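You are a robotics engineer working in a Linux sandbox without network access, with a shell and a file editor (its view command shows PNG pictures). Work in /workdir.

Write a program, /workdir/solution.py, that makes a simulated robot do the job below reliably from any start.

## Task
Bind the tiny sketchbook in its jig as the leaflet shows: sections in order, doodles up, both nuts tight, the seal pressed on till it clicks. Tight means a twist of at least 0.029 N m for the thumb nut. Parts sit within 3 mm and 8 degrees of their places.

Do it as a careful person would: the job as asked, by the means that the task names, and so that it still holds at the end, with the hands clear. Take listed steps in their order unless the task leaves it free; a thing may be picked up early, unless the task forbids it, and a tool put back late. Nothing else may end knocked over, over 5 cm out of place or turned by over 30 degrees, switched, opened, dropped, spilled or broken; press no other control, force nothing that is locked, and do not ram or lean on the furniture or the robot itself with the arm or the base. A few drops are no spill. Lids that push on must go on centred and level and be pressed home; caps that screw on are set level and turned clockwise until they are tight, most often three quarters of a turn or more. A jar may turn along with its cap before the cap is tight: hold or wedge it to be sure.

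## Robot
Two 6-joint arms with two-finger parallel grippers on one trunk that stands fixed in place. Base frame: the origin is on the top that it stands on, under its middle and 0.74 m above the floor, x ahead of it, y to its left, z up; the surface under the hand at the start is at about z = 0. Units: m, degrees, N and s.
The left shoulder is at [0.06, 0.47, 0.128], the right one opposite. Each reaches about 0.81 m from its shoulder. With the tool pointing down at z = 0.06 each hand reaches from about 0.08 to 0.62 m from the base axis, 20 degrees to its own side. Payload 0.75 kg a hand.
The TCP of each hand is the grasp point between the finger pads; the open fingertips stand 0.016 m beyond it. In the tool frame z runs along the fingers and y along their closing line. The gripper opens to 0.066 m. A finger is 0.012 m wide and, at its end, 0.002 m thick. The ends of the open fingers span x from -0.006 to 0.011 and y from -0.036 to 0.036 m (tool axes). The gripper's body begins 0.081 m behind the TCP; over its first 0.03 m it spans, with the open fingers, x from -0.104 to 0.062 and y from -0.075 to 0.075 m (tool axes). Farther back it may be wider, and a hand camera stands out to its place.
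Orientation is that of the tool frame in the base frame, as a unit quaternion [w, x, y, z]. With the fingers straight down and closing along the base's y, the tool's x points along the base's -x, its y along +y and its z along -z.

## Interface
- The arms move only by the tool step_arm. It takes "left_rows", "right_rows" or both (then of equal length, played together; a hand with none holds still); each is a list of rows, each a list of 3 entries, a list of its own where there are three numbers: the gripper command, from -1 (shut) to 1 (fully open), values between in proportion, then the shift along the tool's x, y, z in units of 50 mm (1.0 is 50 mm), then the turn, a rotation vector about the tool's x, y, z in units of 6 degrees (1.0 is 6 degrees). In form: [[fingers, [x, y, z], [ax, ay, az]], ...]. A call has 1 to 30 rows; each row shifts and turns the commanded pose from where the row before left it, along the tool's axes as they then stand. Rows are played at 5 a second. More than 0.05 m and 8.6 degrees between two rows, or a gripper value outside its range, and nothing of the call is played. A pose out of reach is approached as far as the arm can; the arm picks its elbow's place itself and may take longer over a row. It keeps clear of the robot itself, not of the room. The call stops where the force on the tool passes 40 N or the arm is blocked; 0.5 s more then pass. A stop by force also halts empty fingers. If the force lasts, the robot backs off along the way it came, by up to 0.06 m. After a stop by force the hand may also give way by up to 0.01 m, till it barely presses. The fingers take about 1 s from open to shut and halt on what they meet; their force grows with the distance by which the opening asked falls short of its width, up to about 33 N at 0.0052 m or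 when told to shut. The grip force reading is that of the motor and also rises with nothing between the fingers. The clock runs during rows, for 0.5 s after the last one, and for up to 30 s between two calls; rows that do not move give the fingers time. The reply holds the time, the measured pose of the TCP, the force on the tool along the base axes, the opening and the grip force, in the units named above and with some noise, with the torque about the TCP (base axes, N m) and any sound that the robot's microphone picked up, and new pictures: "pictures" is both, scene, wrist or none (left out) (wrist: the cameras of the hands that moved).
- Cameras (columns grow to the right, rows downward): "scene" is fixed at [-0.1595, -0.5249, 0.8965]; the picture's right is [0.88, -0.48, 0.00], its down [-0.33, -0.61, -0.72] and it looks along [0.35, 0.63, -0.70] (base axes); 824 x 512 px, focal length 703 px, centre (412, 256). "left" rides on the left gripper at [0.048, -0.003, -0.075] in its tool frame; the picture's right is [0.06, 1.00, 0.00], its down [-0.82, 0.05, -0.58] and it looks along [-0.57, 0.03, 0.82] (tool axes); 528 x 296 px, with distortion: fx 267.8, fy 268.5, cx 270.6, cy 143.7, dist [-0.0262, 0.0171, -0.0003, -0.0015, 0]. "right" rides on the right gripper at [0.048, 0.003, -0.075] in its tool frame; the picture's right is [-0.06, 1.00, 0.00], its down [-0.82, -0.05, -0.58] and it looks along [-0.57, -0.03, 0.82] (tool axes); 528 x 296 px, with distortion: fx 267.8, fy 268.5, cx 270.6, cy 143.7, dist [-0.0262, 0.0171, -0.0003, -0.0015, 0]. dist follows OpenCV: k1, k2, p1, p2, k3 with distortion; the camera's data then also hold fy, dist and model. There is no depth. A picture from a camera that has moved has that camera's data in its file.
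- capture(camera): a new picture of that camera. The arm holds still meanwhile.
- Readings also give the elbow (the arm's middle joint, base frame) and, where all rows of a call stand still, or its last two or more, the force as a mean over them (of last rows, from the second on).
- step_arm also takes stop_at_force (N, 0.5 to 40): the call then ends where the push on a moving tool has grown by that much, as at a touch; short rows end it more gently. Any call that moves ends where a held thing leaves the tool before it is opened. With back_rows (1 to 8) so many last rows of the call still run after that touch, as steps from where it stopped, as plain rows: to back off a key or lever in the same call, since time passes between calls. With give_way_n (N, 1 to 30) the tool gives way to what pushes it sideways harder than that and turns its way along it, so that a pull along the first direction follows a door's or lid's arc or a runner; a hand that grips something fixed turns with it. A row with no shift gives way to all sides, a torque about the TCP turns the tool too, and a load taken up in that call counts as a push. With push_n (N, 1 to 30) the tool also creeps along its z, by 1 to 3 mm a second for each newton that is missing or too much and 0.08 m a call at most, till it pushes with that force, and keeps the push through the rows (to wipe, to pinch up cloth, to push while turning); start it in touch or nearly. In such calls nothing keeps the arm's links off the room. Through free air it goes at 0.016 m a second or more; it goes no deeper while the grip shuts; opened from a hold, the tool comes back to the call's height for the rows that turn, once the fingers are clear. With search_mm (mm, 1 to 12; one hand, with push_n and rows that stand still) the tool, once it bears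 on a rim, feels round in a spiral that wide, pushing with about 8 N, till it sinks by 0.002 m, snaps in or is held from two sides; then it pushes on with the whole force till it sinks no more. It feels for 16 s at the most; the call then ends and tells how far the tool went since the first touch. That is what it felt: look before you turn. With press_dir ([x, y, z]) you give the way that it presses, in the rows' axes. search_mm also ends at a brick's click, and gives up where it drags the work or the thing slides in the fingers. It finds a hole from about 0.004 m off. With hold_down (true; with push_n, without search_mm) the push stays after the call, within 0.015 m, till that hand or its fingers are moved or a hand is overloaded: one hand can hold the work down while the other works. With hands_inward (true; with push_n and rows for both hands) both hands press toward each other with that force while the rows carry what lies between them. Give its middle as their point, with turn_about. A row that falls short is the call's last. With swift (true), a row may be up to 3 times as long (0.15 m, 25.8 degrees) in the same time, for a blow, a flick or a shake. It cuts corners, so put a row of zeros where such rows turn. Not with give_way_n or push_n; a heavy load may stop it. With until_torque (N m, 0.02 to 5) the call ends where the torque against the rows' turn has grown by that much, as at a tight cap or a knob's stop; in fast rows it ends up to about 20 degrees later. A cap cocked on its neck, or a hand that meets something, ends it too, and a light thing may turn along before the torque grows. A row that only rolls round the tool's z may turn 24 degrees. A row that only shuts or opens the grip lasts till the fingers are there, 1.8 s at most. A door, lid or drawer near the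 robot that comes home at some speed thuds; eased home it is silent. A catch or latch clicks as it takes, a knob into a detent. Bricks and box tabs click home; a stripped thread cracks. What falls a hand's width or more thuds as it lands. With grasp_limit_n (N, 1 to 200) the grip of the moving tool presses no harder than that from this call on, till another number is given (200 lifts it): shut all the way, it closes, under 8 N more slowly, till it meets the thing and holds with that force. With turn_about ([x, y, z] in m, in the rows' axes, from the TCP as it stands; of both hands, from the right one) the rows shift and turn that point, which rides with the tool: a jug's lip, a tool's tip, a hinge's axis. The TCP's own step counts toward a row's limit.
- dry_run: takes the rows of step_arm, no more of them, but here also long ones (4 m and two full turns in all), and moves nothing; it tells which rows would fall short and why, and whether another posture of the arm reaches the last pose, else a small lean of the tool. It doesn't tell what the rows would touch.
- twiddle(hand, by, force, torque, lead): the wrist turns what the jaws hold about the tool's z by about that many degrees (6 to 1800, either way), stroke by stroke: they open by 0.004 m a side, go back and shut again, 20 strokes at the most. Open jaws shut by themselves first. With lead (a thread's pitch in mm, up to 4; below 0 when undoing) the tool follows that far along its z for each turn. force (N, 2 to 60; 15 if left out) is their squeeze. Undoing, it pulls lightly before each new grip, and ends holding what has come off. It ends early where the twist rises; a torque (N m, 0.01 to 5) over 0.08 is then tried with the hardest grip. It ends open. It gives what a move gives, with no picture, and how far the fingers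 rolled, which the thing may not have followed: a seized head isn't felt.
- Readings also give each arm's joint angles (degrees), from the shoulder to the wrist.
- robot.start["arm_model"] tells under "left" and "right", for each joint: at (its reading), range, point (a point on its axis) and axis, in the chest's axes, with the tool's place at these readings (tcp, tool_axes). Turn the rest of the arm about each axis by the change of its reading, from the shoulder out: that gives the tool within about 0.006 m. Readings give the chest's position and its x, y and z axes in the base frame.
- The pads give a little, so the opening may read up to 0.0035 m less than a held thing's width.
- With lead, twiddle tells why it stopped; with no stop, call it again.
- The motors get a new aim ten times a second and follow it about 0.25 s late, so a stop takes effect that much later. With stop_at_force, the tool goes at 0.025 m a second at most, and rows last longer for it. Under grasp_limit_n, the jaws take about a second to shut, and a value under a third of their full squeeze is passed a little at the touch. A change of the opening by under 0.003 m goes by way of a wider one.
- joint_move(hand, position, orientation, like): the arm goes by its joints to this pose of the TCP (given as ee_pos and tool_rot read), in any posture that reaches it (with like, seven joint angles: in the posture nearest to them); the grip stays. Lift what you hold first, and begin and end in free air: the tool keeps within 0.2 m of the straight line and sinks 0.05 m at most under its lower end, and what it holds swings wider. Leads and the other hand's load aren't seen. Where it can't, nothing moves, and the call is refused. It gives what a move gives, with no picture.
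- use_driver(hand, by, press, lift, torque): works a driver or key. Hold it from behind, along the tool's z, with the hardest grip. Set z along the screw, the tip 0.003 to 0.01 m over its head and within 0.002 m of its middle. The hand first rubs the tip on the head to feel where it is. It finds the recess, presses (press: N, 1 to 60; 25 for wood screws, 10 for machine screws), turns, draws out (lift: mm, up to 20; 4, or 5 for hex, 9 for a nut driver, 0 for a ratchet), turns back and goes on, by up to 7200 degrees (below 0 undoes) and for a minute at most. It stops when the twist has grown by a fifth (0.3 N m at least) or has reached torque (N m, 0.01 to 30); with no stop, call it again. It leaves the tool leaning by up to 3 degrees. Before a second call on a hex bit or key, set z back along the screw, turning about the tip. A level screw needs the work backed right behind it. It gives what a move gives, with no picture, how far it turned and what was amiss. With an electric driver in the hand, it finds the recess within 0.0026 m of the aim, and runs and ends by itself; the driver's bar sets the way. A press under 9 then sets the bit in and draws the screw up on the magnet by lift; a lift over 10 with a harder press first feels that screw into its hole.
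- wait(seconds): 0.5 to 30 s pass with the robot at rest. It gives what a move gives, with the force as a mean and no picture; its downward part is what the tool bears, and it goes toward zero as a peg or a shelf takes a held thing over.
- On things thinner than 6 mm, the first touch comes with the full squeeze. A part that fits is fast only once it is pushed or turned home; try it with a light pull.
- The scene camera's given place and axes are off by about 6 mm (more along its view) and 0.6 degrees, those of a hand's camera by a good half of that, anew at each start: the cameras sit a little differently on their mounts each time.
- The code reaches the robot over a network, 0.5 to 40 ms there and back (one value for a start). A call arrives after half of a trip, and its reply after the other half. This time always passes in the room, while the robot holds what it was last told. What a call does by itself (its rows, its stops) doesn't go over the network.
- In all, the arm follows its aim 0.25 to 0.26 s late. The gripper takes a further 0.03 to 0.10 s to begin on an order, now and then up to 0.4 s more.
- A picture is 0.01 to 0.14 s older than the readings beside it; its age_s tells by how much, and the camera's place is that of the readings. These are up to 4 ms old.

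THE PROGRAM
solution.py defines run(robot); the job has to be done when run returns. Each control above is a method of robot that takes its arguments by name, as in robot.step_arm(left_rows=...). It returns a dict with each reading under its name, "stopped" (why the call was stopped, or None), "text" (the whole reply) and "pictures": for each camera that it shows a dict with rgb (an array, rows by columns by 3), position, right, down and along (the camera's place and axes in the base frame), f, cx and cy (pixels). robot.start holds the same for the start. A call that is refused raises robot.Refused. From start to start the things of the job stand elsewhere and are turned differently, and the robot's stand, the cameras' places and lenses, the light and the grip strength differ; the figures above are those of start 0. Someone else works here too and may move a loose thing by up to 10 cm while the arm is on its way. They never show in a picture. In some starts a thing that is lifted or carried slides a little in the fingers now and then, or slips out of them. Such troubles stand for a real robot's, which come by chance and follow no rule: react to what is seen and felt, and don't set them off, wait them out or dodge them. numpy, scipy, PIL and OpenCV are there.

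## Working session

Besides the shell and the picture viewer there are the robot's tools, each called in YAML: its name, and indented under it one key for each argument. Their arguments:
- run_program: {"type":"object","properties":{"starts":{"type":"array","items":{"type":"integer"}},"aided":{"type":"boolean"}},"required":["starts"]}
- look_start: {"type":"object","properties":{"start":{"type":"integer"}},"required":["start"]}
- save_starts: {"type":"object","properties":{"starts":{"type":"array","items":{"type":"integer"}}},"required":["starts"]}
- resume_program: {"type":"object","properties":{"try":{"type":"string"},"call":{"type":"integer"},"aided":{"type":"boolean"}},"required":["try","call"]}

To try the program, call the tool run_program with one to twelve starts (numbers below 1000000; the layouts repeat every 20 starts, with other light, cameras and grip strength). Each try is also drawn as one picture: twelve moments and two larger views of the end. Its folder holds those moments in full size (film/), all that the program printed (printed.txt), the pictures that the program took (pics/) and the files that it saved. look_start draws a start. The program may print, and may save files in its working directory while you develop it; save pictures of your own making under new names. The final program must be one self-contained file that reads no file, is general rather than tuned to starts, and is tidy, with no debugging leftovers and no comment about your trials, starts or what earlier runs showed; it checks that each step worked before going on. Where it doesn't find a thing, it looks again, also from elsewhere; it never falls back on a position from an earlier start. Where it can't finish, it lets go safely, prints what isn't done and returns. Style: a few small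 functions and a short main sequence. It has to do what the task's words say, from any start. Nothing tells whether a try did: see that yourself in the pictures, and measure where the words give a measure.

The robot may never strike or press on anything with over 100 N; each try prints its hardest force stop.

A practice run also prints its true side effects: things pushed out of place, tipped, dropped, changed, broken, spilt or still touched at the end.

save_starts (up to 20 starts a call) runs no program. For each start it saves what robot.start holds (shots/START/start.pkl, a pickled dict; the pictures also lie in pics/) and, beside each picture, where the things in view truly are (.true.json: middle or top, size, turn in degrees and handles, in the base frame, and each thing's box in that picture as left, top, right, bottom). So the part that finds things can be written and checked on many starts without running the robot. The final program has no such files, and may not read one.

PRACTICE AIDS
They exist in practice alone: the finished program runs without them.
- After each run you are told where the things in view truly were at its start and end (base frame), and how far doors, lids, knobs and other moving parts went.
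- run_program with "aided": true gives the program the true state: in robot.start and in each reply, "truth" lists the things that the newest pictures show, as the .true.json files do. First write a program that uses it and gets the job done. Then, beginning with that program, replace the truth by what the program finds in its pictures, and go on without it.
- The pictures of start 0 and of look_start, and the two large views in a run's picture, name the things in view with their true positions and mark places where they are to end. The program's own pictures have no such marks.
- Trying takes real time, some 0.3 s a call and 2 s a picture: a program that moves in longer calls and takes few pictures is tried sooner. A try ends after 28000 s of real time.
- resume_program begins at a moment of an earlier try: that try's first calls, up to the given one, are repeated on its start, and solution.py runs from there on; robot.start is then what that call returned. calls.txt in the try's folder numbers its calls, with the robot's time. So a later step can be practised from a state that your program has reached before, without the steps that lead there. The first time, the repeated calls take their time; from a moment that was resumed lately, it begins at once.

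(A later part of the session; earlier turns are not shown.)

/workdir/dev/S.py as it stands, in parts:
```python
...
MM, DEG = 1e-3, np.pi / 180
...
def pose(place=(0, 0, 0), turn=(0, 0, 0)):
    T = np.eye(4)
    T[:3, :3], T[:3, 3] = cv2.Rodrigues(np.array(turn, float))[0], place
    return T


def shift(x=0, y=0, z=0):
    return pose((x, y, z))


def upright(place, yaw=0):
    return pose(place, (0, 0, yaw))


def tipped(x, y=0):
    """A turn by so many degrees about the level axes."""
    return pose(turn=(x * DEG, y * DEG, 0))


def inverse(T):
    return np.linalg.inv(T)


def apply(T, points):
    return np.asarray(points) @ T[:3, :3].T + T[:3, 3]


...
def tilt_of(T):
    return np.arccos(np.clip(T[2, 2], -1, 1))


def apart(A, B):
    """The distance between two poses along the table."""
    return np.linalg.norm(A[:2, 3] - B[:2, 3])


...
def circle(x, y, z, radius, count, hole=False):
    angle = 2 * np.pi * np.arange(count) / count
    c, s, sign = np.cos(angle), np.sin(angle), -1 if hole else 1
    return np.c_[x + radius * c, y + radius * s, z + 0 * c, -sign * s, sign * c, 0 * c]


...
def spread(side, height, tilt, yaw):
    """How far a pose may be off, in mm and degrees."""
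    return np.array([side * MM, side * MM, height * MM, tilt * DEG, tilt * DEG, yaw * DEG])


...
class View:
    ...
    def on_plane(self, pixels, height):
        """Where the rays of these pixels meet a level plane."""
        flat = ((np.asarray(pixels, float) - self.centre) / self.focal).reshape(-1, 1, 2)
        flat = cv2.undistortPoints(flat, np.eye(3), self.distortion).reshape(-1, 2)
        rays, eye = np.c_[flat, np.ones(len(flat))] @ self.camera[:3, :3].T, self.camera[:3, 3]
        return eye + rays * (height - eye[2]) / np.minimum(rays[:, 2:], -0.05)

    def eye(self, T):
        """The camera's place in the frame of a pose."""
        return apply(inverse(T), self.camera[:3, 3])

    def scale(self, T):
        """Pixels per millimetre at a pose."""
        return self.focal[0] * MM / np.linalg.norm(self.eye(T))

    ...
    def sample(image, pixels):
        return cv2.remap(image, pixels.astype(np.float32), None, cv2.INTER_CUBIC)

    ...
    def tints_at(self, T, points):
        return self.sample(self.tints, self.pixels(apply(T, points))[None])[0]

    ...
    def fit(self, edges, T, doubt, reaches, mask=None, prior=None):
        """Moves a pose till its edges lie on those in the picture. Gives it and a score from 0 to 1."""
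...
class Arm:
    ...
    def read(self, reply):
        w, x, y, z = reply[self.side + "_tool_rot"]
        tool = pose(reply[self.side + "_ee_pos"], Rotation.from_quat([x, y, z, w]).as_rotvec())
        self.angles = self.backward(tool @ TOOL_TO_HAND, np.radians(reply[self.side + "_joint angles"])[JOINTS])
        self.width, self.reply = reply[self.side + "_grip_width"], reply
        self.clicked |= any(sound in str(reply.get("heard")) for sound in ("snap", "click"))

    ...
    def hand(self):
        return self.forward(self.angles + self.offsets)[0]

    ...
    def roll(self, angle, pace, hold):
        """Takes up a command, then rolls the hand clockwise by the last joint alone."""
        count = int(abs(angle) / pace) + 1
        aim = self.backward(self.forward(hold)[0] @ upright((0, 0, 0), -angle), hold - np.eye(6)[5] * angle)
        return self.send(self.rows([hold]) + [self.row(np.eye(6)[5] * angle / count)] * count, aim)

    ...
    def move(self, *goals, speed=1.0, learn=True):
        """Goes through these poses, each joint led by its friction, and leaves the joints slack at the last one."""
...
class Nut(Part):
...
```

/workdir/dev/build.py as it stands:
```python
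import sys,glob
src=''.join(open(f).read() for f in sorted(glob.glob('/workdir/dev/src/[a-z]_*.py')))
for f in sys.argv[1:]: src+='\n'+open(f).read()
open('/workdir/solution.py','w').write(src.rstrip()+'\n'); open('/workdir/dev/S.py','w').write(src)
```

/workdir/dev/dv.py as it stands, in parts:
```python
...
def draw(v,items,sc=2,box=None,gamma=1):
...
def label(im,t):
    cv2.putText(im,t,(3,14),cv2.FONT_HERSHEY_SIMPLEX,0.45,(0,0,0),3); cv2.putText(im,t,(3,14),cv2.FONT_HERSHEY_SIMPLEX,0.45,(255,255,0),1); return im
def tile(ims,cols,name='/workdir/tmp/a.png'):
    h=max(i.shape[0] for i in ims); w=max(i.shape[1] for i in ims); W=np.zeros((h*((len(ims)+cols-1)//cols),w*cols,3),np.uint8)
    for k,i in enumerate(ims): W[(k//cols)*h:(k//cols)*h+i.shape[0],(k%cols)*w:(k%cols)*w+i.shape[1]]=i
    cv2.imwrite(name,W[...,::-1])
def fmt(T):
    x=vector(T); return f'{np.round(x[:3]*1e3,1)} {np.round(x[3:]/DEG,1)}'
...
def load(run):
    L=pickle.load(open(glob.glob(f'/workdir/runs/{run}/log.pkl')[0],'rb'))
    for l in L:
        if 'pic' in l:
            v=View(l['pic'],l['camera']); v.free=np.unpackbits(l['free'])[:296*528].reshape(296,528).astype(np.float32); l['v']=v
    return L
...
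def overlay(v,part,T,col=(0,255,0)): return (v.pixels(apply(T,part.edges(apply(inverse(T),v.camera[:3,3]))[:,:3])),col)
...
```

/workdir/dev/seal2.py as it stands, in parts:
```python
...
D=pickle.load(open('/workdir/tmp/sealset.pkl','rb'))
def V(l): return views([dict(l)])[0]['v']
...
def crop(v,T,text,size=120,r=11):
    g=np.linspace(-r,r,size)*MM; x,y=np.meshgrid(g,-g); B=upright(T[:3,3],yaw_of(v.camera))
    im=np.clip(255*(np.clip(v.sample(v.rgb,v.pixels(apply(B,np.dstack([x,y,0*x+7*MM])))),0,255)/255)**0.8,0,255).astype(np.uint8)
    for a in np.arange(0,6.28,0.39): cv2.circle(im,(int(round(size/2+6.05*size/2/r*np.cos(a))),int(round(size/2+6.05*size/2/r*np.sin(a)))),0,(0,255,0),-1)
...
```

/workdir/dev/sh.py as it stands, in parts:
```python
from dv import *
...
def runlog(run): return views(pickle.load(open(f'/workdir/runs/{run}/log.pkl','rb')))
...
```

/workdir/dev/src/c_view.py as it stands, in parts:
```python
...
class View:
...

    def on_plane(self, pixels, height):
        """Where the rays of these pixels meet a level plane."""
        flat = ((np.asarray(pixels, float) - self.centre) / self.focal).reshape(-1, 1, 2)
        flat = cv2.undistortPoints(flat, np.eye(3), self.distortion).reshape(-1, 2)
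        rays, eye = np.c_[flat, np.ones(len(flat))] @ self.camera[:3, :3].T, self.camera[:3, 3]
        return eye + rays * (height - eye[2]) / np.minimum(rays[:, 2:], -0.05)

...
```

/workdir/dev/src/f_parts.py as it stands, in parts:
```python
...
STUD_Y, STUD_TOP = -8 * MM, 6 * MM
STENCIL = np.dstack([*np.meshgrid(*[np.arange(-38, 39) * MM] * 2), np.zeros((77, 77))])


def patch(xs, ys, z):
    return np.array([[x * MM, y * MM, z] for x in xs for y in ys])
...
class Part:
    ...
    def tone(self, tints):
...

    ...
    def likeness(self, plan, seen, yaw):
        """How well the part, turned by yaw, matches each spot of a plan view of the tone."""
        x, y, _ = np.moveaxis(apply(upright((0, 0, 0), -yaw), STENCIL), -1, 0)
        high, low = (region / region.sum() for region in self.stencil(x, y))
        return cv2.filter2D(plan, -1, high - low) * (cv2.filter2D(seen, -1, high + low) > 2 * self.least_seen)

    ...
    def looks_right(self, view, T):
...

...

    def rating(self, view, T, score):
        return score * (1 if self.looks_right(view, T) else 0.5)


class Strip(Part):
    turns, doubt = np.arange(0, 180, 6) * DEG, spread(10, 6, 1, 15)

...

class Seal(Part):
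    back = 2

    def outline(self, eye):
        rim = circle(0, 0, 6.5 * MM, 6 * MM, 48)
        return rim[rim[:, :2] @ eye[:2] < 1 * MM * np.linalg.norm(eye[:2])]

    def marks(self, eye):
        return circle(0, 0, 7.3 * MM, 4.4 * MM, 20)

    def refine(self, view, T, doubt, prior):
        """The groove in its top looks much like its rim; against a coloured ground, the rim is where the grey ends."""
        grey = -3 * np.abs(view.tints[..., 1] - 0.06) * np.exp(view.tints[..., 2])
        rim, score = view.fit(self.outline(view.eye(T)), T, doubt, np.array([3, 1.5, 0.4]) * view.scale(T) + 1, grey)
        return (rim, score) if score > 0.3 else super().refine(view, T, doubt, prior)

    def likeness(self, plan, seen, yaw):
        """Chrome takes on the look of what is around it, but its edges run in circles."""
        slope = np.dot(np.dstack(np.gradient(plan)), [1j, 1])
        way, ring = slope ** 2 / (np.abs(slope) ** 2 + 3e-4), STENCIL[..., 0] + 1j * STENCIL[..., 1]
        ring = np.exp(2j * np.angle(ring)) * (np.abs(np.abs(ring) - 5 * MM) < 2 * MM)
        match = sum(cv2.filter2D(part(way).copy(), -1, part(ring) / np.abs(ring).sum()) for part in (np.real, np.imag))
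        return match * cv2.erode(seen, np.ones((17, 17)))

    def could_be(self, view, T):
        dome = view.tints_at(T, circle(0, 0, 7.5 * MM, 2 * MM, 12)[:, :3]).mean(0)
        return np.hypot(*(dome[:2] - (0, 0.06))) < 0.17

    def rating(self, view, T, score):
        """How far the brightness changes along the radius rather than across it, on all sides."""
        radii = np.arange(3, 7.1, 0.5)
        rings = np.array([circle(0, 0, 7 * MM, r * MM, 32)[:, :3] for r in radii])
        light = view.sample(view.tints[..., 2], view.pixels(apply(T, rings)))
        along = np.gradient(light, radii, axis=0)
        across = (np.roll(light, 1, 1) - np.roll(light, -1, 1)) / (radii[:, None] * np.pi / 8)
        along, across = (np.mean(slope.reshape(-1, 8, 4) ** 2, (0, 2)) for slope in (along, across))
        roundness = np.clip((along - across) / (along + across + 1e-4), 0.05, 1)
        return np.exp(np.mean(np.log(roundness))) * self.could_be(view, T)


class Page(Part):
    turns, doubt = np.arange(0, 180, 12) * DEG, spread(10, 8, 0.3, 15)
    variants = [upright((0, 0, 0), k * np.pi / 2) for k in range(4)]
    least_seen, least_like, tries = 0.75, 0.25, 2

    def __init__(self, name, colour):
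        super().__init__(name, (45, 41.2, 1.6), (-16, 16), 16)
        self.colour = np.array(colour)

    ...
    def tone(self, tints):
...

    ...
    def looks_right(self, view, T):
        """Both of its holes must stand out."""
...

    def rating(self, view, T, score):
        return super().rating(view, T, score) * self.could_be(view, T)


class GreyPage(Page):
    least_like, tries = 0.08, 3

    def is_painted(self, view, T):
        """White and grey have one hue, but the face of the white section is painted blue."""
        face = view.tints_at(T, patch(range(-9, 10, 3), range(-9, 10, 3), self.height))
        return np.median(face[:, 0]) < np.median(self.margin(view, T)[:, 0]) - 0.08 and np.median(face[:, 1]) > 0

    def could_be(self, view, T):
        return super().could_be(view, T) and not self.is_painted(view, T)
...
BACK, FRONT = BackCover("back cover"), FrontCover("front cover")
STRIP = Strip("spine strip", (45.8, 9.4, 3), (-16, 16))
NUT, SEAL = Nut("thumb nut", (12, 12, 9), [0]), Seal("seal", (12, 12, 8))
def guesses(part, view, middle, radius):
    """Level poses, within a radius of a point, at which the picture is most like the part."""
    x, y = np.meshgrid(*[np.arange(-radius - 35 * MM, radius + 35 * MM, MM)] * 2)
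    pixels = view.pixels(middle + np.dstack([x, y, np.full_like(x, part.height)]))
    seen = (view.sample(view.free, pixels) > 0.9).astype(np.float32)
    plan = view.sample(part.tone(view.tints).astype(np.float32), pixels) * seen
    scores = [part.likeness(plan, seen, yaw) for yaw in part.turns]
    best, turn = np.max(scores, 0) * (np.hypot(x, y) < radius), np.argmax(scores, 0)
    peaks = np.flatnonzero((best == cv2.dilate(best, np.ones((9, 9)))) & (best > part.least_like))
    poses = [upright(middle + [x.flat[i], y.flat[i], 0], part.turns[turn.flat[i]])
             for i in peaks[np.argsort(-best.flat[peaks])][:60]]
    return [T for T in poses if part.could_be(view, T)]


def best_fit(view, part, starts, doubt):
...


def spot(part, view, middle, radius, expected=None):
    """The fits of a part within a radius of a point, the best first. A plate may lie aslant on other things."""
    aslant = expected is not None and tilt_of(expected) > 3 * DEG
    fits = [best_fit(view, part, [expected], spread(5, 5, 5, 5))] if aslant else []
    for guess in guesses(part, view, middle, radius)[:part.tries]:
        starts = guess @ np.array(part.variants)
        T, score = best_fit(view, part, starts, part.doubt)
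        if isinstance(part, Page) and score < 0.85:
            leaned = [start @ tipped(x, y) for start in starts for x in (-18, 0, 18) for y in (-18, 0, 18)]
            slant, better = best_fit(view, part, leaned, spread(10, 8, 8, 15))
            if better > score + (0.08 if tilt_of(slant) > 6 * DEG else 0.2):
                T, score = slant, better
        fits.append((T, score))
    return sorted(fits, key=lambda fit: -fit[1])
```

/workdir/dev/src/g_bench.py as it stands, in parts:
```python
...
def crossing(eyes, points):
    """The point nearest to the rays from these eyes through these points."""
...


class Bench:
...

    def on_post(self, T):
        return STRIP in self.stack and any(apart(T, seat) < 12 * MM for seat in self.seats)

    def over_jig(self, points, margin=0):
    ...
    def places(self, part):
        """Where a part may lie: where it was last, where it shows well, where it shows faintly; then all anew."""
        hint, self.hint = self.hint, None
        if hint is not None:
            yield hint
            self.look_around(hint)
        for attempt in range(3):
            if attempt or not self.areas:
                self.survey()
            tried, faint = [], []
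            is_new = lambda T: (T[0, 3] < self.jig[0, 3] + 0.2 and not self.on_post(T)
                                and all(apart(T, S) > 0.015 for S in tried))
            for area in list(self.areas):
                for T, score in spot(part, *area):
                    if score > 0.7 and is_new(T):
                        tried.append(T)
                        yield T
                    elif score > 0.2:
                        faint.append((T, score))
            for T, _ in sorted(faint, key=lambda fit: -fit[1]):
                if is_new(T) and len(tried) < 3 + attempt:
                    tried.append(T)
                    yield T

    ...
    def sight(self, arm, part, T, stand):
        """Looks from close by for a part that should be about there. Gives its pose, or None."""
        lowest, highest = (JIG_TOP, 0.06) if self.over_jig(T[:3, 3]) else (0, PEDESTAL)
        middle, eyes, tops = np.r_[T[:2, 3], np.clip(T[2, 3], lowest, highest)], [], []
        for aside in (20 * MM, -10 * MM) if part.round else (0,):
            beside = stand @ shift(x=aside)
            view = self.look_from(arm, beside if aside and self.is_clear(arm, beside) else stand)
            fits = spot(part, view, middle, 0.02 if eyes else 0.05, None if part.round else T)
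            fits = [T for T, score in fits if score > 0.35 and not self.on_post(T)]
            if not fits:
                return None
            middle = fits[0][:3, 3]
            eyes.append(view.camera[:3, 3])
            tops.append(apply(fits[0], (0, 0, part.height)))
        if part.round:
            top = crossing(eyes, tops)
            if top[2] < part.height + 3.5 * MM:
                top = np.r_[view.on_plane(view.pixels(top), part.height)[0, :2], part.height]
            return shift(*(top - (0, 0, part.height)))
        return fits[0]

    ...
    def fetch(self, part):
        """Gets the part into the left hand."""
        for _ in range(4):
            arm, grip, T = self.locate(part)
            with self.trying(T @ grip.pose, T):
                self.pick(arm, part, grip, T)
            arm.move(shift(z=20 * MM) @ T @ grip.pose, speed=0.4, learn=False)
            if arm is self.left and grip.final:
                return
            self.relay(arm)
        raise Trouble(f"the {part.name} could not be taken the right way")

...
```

View /workdir/tmp/a.png

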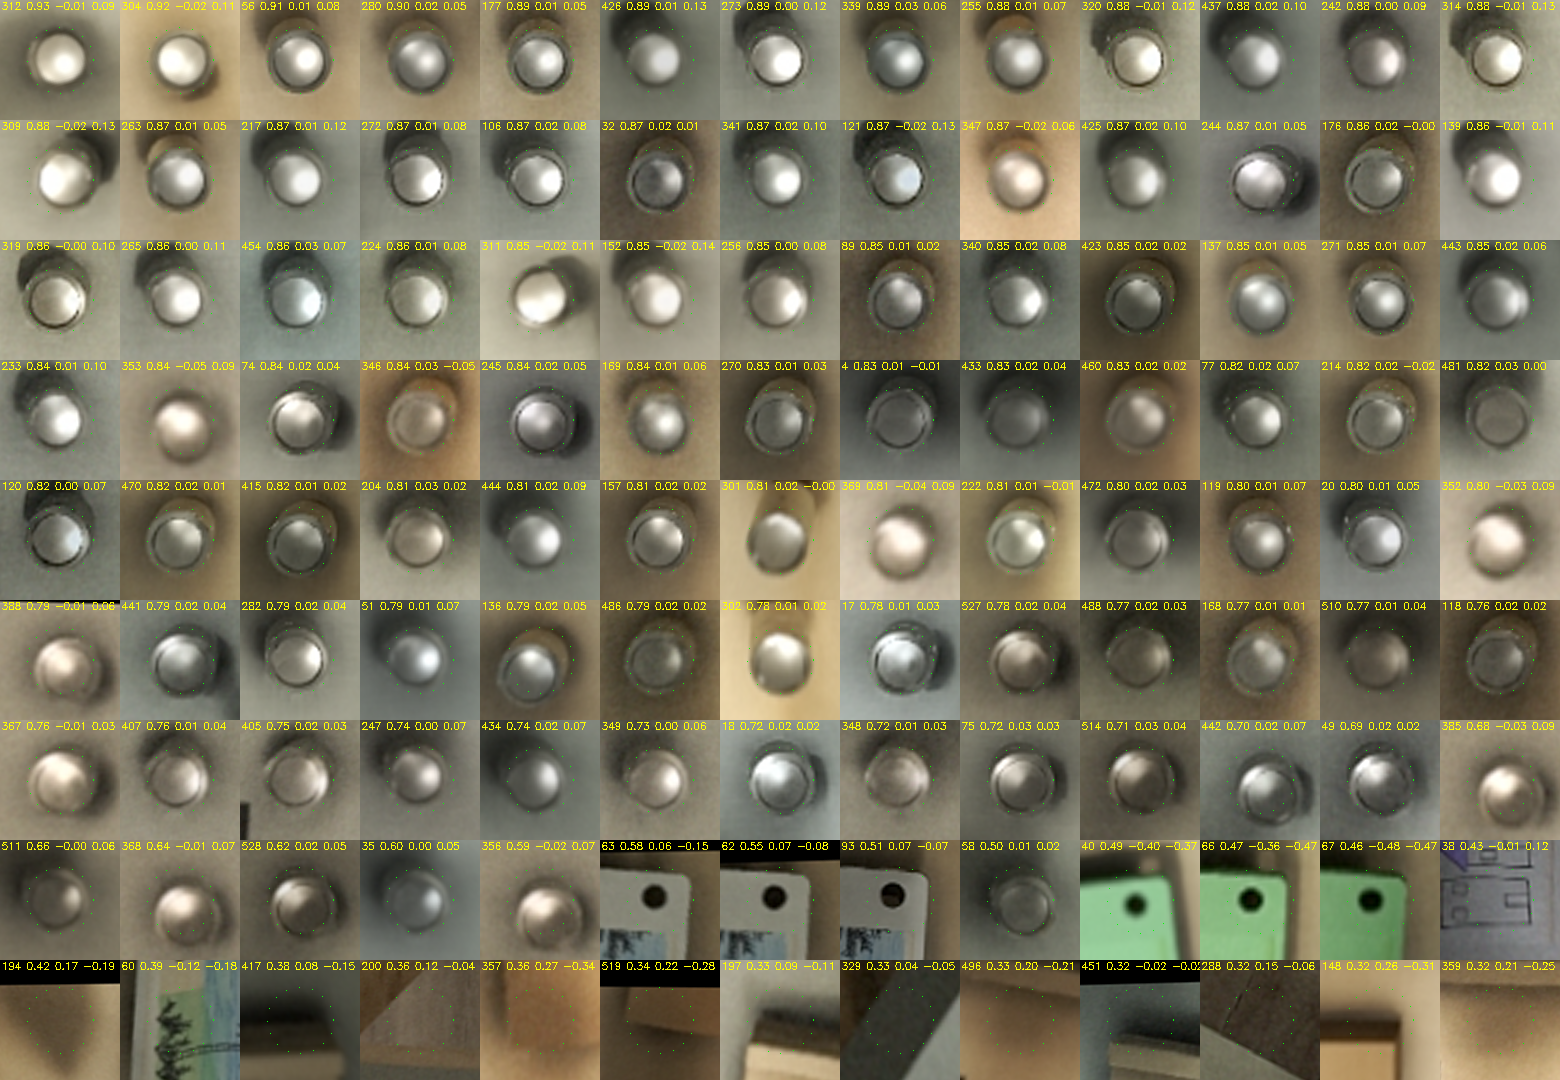

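```bash
cd /workdir/dev; python - <<'EOF'
p='src/f_parts.py'; s=open(p).read()
a=s.index('class Seal(Part):'); b=s.index('class Page(Part):')
s=s[:a]+'''class Seal(Part):
    back, least_like = 2, 0.3

    def outline(self, eye):
        rim = circle(0, 0, 6.5 * MM, 6 * MM, 48)
        return rim[rim[:, :2] @ eye[:2] < 1 * MM * np.linalg.norm(eye[:2])]

    def refine(self, view, T, doubt, prior):
        """Over the front cover, its rim is where the grey ends."""
        grey = -3 * np.abs(view.tints[..., 1] - 0.06) * np.exp(view.tints[..., 2])
        return view.fit(self.outline(view.eye(T)), T, doubt, np.array([3, 1.5, 0.4]) * view.scale(T) + 1, grey)

    @staticmethod
    def roundness(plan, pitch):
        """Chrome takes on the look of what is around it, but its edges run in circles, on all sides of its middle."""
        slope = np.dot(np.dstack(np.gradient(plan, pitch / MM)), [1j, 1]) ** 2
        ring = np.dot(square(7 * MM, pitch), [1, 1j, 0])
        scores = []
        for side in range(-4, 4):
            sector = (np.angle(ring) // (np.pi / 4) == side) & (np.abs(np.abs(ring) - 5.2 * MM) < 1.6 * MM)
            radial = np.exp(2j * np.angle(ring)) * sector / sector.sum()
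            x, y, whole = (cv2.filter2D(part(slope).copy(), -1, part(radial).copy()) for part in (np.real, np.imag, abs))
            scores.append(np.clip((x + y) / (whole + 0.002), 0.05, 1))
        return np.exp(np.mean(np.log(scores), 0))

    def likeness(self, plan, seen, yaw):
        return self.roundness(plan, MM) * cv2.erode(seen, np.ones((17, 17)))

    def fit_near(self, view, guess):
        spots = apply(guess, square(10 * MM, 0.4 * MM))
        plan = view.sample(view.tints[..., 2], view.pixels(spots + (0, 0, 7 * MM)))
        scores = self.roundness(plan, 0.4 * MM)[18:-18, 18:-18]
        return shift(*spots[18:-18, 18:-18].reshape(-1, 3)[scores.argmax()]), scores.max()

    def could_be(self, view, T):
        dome = view.tints_at(T, circle(0, 0, 7.5 * MM, 2 * MM, 12)[:, :3]).mean(0)
        return np.hypot(*(dome[:2] - (0, 0.06))) < 0.17


'''+s[b:]
s=s.replace('''STENCIL = np.dstack([*np.meshgrid(*[np.arange(-38, 39) * MM] * 2), np.zeros((77, 77))])


''','''

def square(reach, pitch=MM):
    """A level grid of points about the origin."""
    x, y = np.meshgrid(*[np.arange(-round(reach / pitch), round(reach / pitch) + 1) * pitch] * 2)
    return np.dstack([x, y, 0 * x])


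''').replace('apply(upright((0, 0, 0), -yaw), STENCIL)','apply(upright((0, 0, 0), -yaw), square(38 * MM))')
s=s.replace('''    def rating(self, view, T, score):
        return score * (1 if self.looks_right(view, T) else 0.5)
''','''    def rating(self, view, T, score):
        return score * (1 if self.looks_right(view, T) else 0.5)

    def fit_near(self, view, guess):
        return best_fit(view, self, guess @ np.array(self.variants), self.doubt)
''')
s=s.replace('''        return super().rating(view, T, score) * self.could_be(view, T)
''','''        return super().rating(view, T, score) * self.could_be(view, T)

    def fit_near(self, view, guess):
        """A plate may lie aslant on other things."""
        T, score = super().fit_near(view, guess)
        if score < 0.85:
            starts = [guess @ turn @ tipped(x, y) for turn in self.variants for x in (-18, 0, 18) for y in (-18, 0, 18)]
            slant, better = best_fit(view, self, starts, spread(10, 8, 8, 15))
            if better > score + (0.08 if tilt_of(slant) > 6 * DEG else 0.2):
                return slant, better
        return T, score
''')
a=s.index('def spot(')
s=s[:a]+'''def spot(part, view, middle, radius, expected=None):
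    """The fits of a part within a radius of a point, the best first."""
    fits = [part.fit_near(view, guess) for guess in guesses(part, view, middle, radius)[:part.tries]]
    if expected is not None and tilt_of(expected) > 3 * DEG:
        fits.append(best_fit(view, part, [expected], spread(5, 5, 5, 5)))
    return sorted(fits, key=lambda fit: -fit[1])


'''
s=s.replace('''    x, y = np.meshgrid(*[np.arange(-radius - 35 * MM, radius + 35 * MM, MM)] * 2)
    pixels = view.pixels(middle + np.dstack([x, y, np.full_like(x, part.height)]))
''','''    spots = square(radius + 35 * MM)
    pixels = view.pixels(middle + spots + (0, 0, part.height))
''').replace('(np.hypot(x, y) < radius), np.argmax','(np.linalg.norm(spots, axis=2) < radius), np.argmax').replace('upright(middle + [x.flat[i], y.flat[i], 0], part.turns[turn.flat[i]])','upright(middle + spots.reshape(-1, 3)[i], part.turns[turn.flat[i]])')
open(p,'w').write(s)
EOF
python build.py; cat > seal3.py <<'EOF'
from dv import *
from seal2 import D,V,crop,dome
out=[]
for k,l in enumerate(D):
    if not l['tag'].startswith('sight'): continue
    v=V(l); h=l['hand']; z=0 if (h[0,3]<0.23) else 0.013
    mid=np.r_[apply(h,(0,0,-0.035))[:2],z]; f=spot(SEAL,v,mid,0.05)
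    if f: out.append((k,f[0][0],f[0][1],f[1][1] if len(f)>1 else 0))
old={o[0]:o for o in pickle.load(open('/workdir/tmp/seal_out.pkl','rb'))}
print('lost',[(k,round(o[2],2)) for k,o in old.items() if o[2]>0.45 and k not in [x[0] for x in out]])
out.sort(key=lambda o:-o[2]); print(len(out),np.round([o[2] for o in out],2)[::5],'second',np.sort([o[3] for o in out])[-8:])
ims=[crop(V(D[k]),T,f'{k} {s:.2f} {s2:.2f}') for k,T,s,s2 in out[-65:]]
sc=[]
for k,l in enumerate(D):
    if l['tag'].startswith('scan'):
        v=V(l); f=spot(SEAL,v,v.on_plane([v.centre],0.013)[0],0.2); sc+=[(k,T,s) for T,s in f[:2]]
sc.sort(key=lambda o:-o[2]); print(len(sc),np.round([o[2] for o in sc],2)[::5])
ims+=[crop(V(D[k]),T,f'S{k} {s:.2f}') for k,T,s in sc[::max(1,len(sc)//52)][:52]]
tile(ims,13)
EOF
time python seal3.py
```

```text
lost [(516, np.float64(0.63))]
213 [0.93 0.9  0.88 0.88 0.88 0.88 0.87 0.87 0.87 0.86 0.86 0.86 0.85 0.85 0.85 0.84 0.84 0.84 0.83 0.83 0.82 0.82 0.82 0.81 0.8  0.8  0.79 0.79 0.78 0.78 0.77 0.76 0.75
 0.74 0.72 0.7  0.67 0.64 0.58 0.5  0.39 0.32 0.24] second [0.397 0.397 0.4   0.419 0.455 0.482 0.487 0.524]
211 [0.89 0.84 0.83 0.81 0.81 0.8  0.8  0.79 0.79 0.79 0.78 0.78 0.77 0.77 0.77 0.76 0.76 0.75 0.75 0.74 0.73 0.72 0.7  0.67 0.56 0.51 0.5  0.48 0.47 0.45 0.45 0.44 0.43
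 0.41 0.39 0.38 0.37 0.36 0.35 0.33 0.31 0.3  0.27]
real	1m6.078s
user	1m2.762s
sys	0m3.990s
```

View /workdir/tmp/a.png

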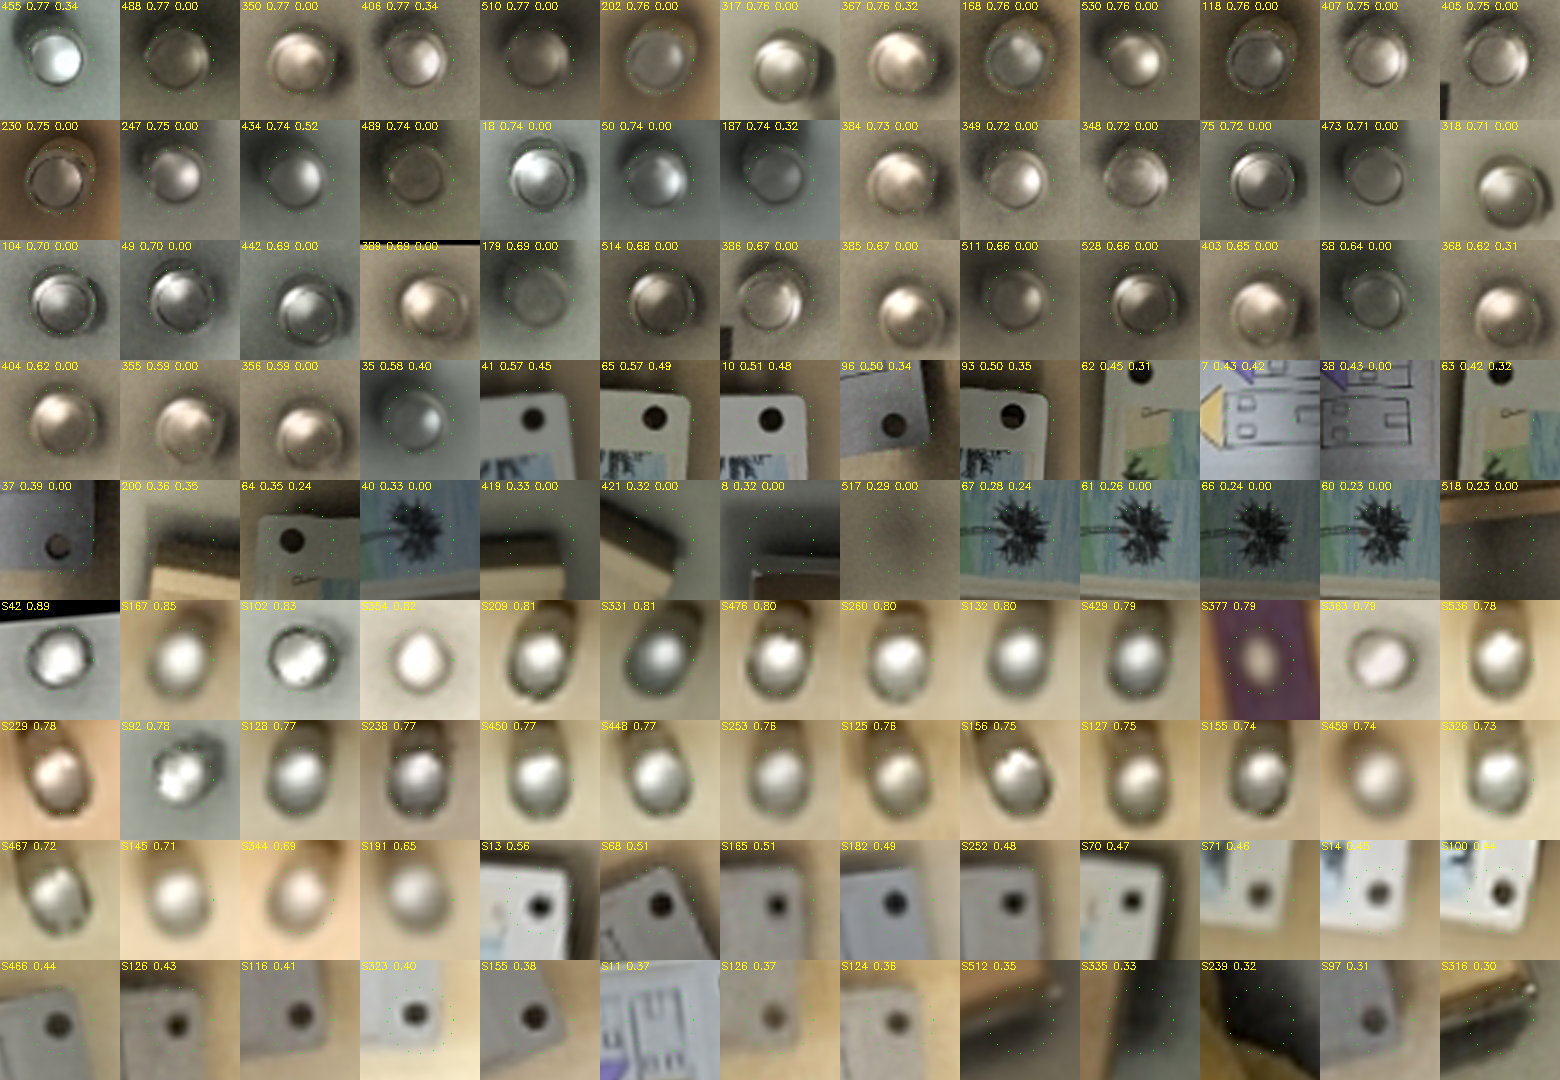

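```bash
cd /workdir/dev; cat > seal4.py <<'EOF'
from dv import *
from seal2 import D,V,crop,dome
ims=[];R=[];C=[]
for k,l in enumerate(D):
    t=l['tag'].split('/')[0]
    if not l['fits']: continue
    if t=='measure':
        v=V(l); T0=l['fits'][0][1]; hand=l['hand']; base=hand@shift(0,2*MM,-2*MM)
        res=[best_fit(v,SEAL,T0@shift(y=d*MM)@np.array(Nut.variants),spread(3,0.1,0.1,0.01)*[0.1,1,1,1,1,1]) for d in (0,-3,3)]
        R.append([k,l['fits'][0][2]]+[r[1] for r in res]+[(inverse(T0)@r[0])[1,3]/MM for r in res])
    elif t=='inspect':
        v=V(l); T0=l['fits'][0][1]
        T,s=best_fit(v,SEAL,T0@np.array([tipped(x,y) for x,y in ((0,0),(5,0),(-5,0),(0,5),(0,-5))]),spread(3,1.5,3,3)); ims.append(round(s,2))
    elif t=='sight':
        v=V(l); h=l['hand']; z=0 if (h[0,3]<0.23) else 0.013
        mid=np.r_[apply(h,(0,0,-0.035))[:2],z]; f=spot(SEAL,v,mid,0.05)
        if f and f[0][1]>0.57:
            T=f[0][0]; sp=square(15*MM); plan=v.sample(v.tints[...,2],v.pixels(T[:3,3]+sp+(0,0,8*MM)))
            C.append([z,*np.median(v.tints_at(T,circle(0,0,0,14*MM,16)[:,:3]),0)[:2],SEAL.roundness(plan,MM)[12:19,12:19].max()])
R=np.array(R); print(len(R),'min score',R[:,2:5].min(0),np.sort(R[:,2])[:8]); print(R[np.abs(R[:,5:]).max(1)>0.4].round(2))
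print('verify',sorted(ims))
C=np.array(C)
for z in (0,0.013):
    c=C[C[:,0]==z]; d=np.hypot(c[:,1],c[:,2]); print(z,len(c),np.sort(d)[[0,1,2,len(d)//2,-3,-2,-1]],'coarse',np.sort(c[:,3])[:6])
EOF
python seal4.py
```

```text
61 min score [0.333 0.203 0.1  ] [0.333 0.359 0.477 0.487 0.506 0.518 0.537 0.541]
[[ 21.     0.58   0.61   0.61   0.59  -0.72  -0.72  -0.6 ]
 [ 22.     0.51   0.67   0.61   0.5   -0.73  -0.76  -0.62]
 [ 23.     0.52   0.59   0.54   0.56  -0.66  -0.75  -0.64]
 [ 24.     0.6    0.67   0.67   0.7   -0.7   -0.7   -0.7 ]
 [ 25.     0.52   0.67   0.67   0.67  -0.7   -0.7   -0.67]
 [ 26.     0.58   0.7    0.59   0.7   -0.66  -0.66  -0.65]
 [ 27.     0.63   0.7    0.67   0.7   -0.59  -0.59  -0.59]
 [ 28.     0.58   0.64   0.7    0.59  -0.67  -0.68  -0.66]
 [ 29.     0.57   0.7    0.67   0.67  -1.    -1.    -1.01]
 [ 52.     0.24   0.57   0.52   0.56  -0.43  -0.46  -0.42]
 [ 78.     0.63   0.7    0.7    0.56  -0.69  -0.69  -0.66]
 [ 79.     0.55   0.33   0.32   0.38  -3.08  -3.08   0.01]
 [ 80.     0.46   0.62   0.51   0.62  -1.15  -1.15  -1.14]
 [ 81.     0.53   0.61   0.57   0.57  -1.17  -1.2   -1.19]
 [ 82.     0.58   0.52   0.24   0.5   -1.11  -3.66  -0.84]
 [ 83.     0.63   0.57   0.26   0.57  -0.23  -2.57  -0.23]
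 [ 84.     0.61   0.67   0.2    0.61  -0.3   -2.24   1.79]
 [ 85.     0.61   0.63   0.25   0.67  -0.09  -2.51  -0.12]
 [ 86.     0.47   0.36   0.37   0.27  -2.84  -3.02  -0.28]
 [107.     0.54   0.62   0.62   0.57  -0.61  -0.62  -0.55]
 [109.     0.56   0.62   0.57   0.6   -0.58  -0.56  -0.58]
 [110.     0.57   0.64   0.64   0.69  -0.55  -0.56  -0.52]
 [112.     0.56   0.67   0.67   0.67  -0.68  -0.7   -0.68]
 [113.     0.6    0.62   0.58   0.57  -0.62  -0.61  -0.59]
 [435.     0.19   0.59   0.63   0.1   -5.32  -5.38   1.77]]
verify [np.float64(0.63), np.float64(0.63), np.float64(0.66), np.float64(0.71), np.float64(0.75), np.float64(0.75), np.float64(0.75), np.float64(0.77), np.float64(0.78), np.float64(0.79), np.float64(0.79), np.float64(0.8), np.float64(0.8), np.float64(0.83), np.float64(0.84), np.float64(0.85), np.float64(0.85), np.float64(0.88), np.float64(0.88), np.float64(0.88), np.float64(0.89), np.float64(0.89), np.float64(0.92), np.float64(0.92), np.float64(0.97), np.float64(1.0), np.float64(1.0), np.float64(1.0)]
0 121 [0.006 0.007 0.008 0.028 0.066 0.067 0.068] coarse [0.454 0.486 0.503 0.544 0.554 0.567]
0.013 67 [0.141 0.15  0.154 0.213 0.255 0.258 0.26 ] coarse [0.552 0.573 0.593 0.595 0.609 0.622]
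```

```bash
cd /workdir/dev; cat > seal5.py <<'EOF'
from dv import *
from seal2 import D,V
ims=[]
for k in (21,52,78,79,82,84,86,435):
    l=D[k]; v=V(l); T0=l['fits'][0][1]; d=spread(3,0.1,0.1,0.01)*[0.1,1,1,1,1,1]
    T,s=best_fit(v,SEAL,T0@np.array(Nut.variants),d); T1,s1=best_fit(v,SEAL,[T0],d)
    it=[(v.pixels(apply(X,SEAL.outline(v.eye(X))[:,:3])),c) for X,c in ((T,(0,255,0)),(T1,(255,0,0)))]
    u=v.pixels(T0[:3,3]); ims.append(label(draw(v,it,4,(u[0],u[1],45),0.6),f'{k} {l["run"]} {s:.2f} {s1:.2f}'))
tile(ims,4)
EOF
python seal5.py
```

```text
(no output)
```

View /workdir/tmp/a.png

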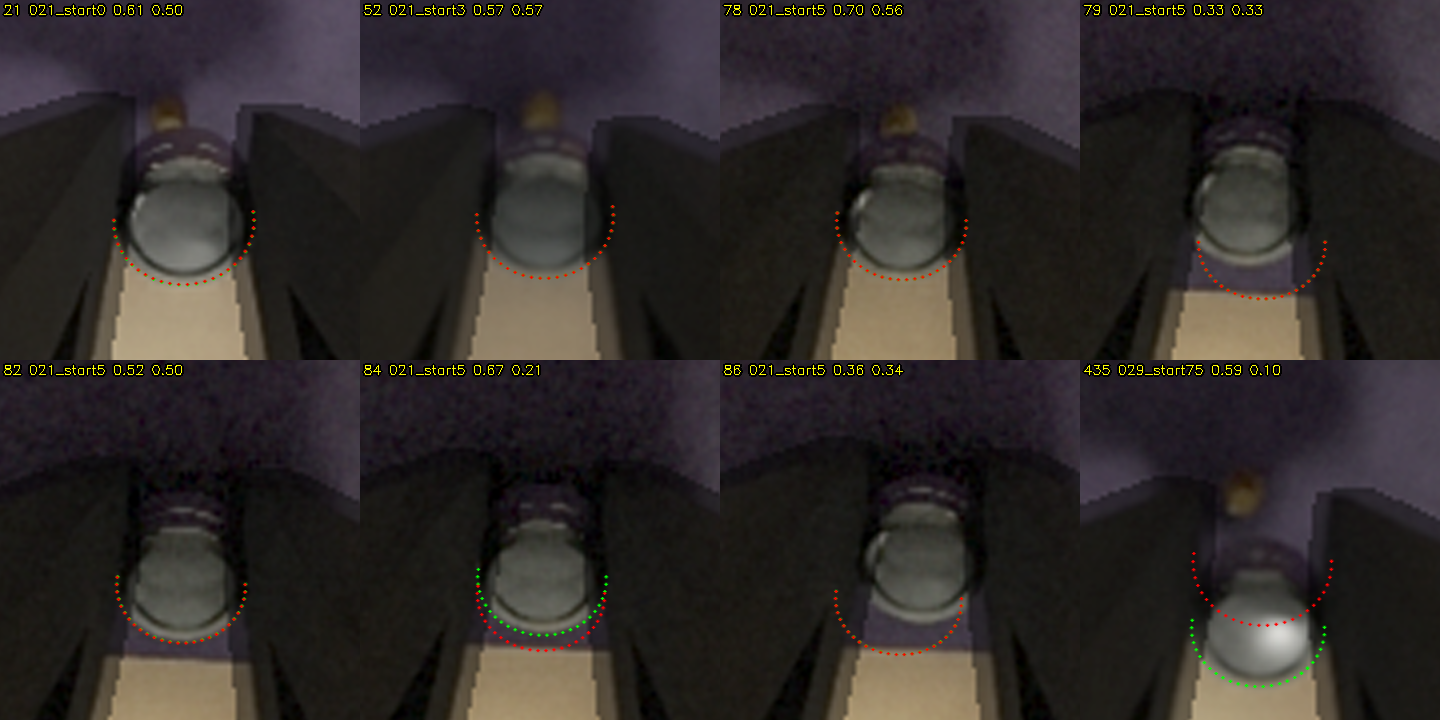

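```bash
cd /workdir/dev; python - <<'EOF'
def sub(f,a,b):
    p='/workdir/dev/src/'+f; s=open(p).read(); assert s.count(a)==1,(f,a,s.count(a)); open(p,'w').write(s.replace(a,b))
sub('f_parts.py','back, least_like = 2, 0.3','back, least_like, variants = 2, 0.4, Nut.variants')
sub('f_parts.py','"""Over the front cover, its rim is where the grey ends."""','"""Against a coloured ground, its rim is where the grey ends."""')
sub('f_parts.py','''            x, y, whole = (cv2.filter2D(part(slope).copy(), -1, part(radial).copy()) for part in (np.real, np.imag, abs))
''','''            x, y, whole = (cv2.filter2D(of(slope).copy(), -1, of(radial).copy()) for of in (np.real, np.imag, np.abs))
''')
sub('f_parts.py','''    def fit_near(self, view, guess):
        """A plate may lie aslant on other things."""
''','''    def by_corners(self, view, guess):
        """The poses that put its corners on those of the patch of its colour near a guess."""
        window = np.zeros(view.free.shape, np.uint8)
        cv2.fillConvexPoly(window, view.pixels(apply(guess, circle(0, 0, 0, 45 * MM, 16)[:, :3])).astype(np.int32), 1)
        size = int(2 * view.scale(guess)) | 1
        mask = cv2.morphologyEx(window * (self.tone(view.tints) > 0.4), cv2.MORPH_OPEN, np.ones((size, size)))
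        hulls = map(cv2.convexHull, cv2.findContours(mask, cv2.RETR_EXTERNAL, cv2.CHAIN_APPROX_NONE)[0])
        hull = max(hulls, key=cv2.contourArea, default=[])
        if len(hull) < 6:
            return []
        seen = view.flat(cv2.approxPolyN(hull.astype(np.float32), 4).reshape(-1, 2))
        corners = np.array([[-1, -1, 0], [-1, 1, 0], [1, 1, 0], [1, -1, 0]]) * (self.width / 2, self.depth / 2, 0)
        found = [cv2.solvePnPGeneric(np.roll(corners, k, 0), seen, np.eye(3), None, flags=cv2.SOLVEPNP_IPPE)
                 for k in range(4) if len(seen) == 4]
        poses = [view.camera @ pose(place.ravel(), turn.ravel()) @ shift(z=-self.height)
                 for _, turns, places, _ in found for turn, place in zip(turns, places)]
        return [T for T in poses if tilt_of(T) < 70 * DEG and -0.02 < T[2, 3] < 0.08]

    def fit_near(self, view, guess):
        """A plate may lie aslant on other things."""
''')
sub('f_parts.py','best_fit(view, self, starts, spread(10, 8, 8, 15))','best_fit(view, self, starts + self.by_corners(view, guess), spread(10, 8, 8, 15))')
sub('c_view.py','''    def on_plane(self, pixels, height):
        """Where the rays of these pixels meet a level plane."""
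        flat = ((np.asarray(pixels, float) - self.centre) / self.focal).reshape(-1, 1, 2)
        flat = cv2.undistortPoints(flat, np.eye(3), self.distortion).reshape(-1, 2)
''','''    def flat(self, pixels):
        """These pixels as an ideal camera of unit focal length would have them."""
        bent = ((np.asarray(pixels, float) - self.centre) / self.focal).reshape(-1, 1, 2)
        return cv2.undistortPoints(bent, np.eye(3), self.distortion).reshape(-1, 2)

    def on_plane(self, pixels, height):
        """Where the rays of these pixels meet a level plane."""
        flat = self.flat(pixels)
''')
sub('g_bench.py','''    def on_post(self, T):
        return STRIP in self.stack and any(apart(T, seat) < 12 * MM for seat in self.seats)
''','''    def may_take(self, T):
        """What sits on a post stays there, and what shows far behind the jig is a drawing on the leaflet."""
        on_post = STRIP in self.stack and any(apart(T, seat) < 12 * MM for seat in self.seats)
        return T[0, 3] < self.jig[0, 3] + 0.2 and not on_post
''')
sub('g_bench.py','''            is_new = lambda T: (T[0, 3] < self.jig[0, 3] + 0.2 and not self.on_post(T)
                                and all(apart(T, S) > 0.015 for S in tried))
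''','''            is_new = lambda T: self.may_take(T) and all(apart(T, S) > 0.015 for S in tried)
''')
sub('g_bench.py','score > 0.35 and not self.on_post(T)]','score > 0.35 and self.may_take(T)]')
sub('g_bench.py','''            top = crossing(eyes, tops)
            if top[2] < part.height + 3.5 * MM:
''','''            top = crossing(eyes, tops)
            ground = np.median(view.tints_at(fits[0], circle(0, 0, 0, 14 * MM, 16)[:, :3]), 0)
            if top[2] < part.height + 3.5 * MM or np.hypot(*ground[:2]) < 0.1:
''')
sub('g_bench.py','''            arm.move(shift(z=20 * MM) @ T @ grip.pose, speed=0.4, learn=False)
''','''            arm.move(shift(z=20 * MM + part.depth * np.sin(tilt_of(T))) @ T @ grip.pose, speed=0.4, learn=False)
''')
EOF
grep -n on_post src/*; python build.py; cat > slant1.py <<'EOF'
from sh import *
import time
L=runlog('029_start70'); ims=[]
for i in (74,75,83,79,80,87,78,88):
    v=L[i]['v']; t=time.time()
    f=spot(FRONT,v,np.array([0.30,0.12,0.022 if 'scan' in L[i]['tag'] else 0.045]),0.06)
    print(i,[(fmt(T),round(s,2)) for T,s in f[:1]],round(time.time()-t,1))
    if f:
        T,s=f[0]; u=v.pixels(T[:3,3]); ims.append(label(cv2.resize(draw(v,[overlay(v,FRONT,T)],4,(u[0],u[1],40 if 'scan' in L[i]['tag'] else 80),0.7),(380,380)),f'{i} {s:.2f}'))
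tile(ims,4)
EOF
python slant1.py
```

```text
src/g_bench.py:54:        on_post = STRIP in self.stack and any(apart(T, seat) < 12 * MM for seat in self.seats)
src/g_bench.py:55:        return T[0, 3] < self.jig[0, 3] + 0.2 and not on_post
74 [('[298.4 116.9  35.7] [40.8  1.7  0.1]', np.float64(0.73))] 1.4
75 [('[301.9 118.9  46.8] [36.9 -5.6  3.5]', np.float64(0.59))] 1.5
83 [('[298.4 119.2  38. ] [42.3  0.5  0.9]', np.float64(0.87))] 0.7
79 [('[300.8 119.6  28.6] [30.3  1.4 -4.3]', np.float64(0.53))] 0.7
80 [('[306.7 134.   26.8] [ -2.7 -28.3  73.3]', np.float64(0.35))] 0.7
87 [('[306.1 119.6  21.7] [  9.6   0.3 -14.6]', np.float64(0.56))] 0.7
78 [('[304.9 121.4  22.8] [29.9 -0.3  0.7]', np.float64(0.61))] 1.3
88 [] 0.1
```

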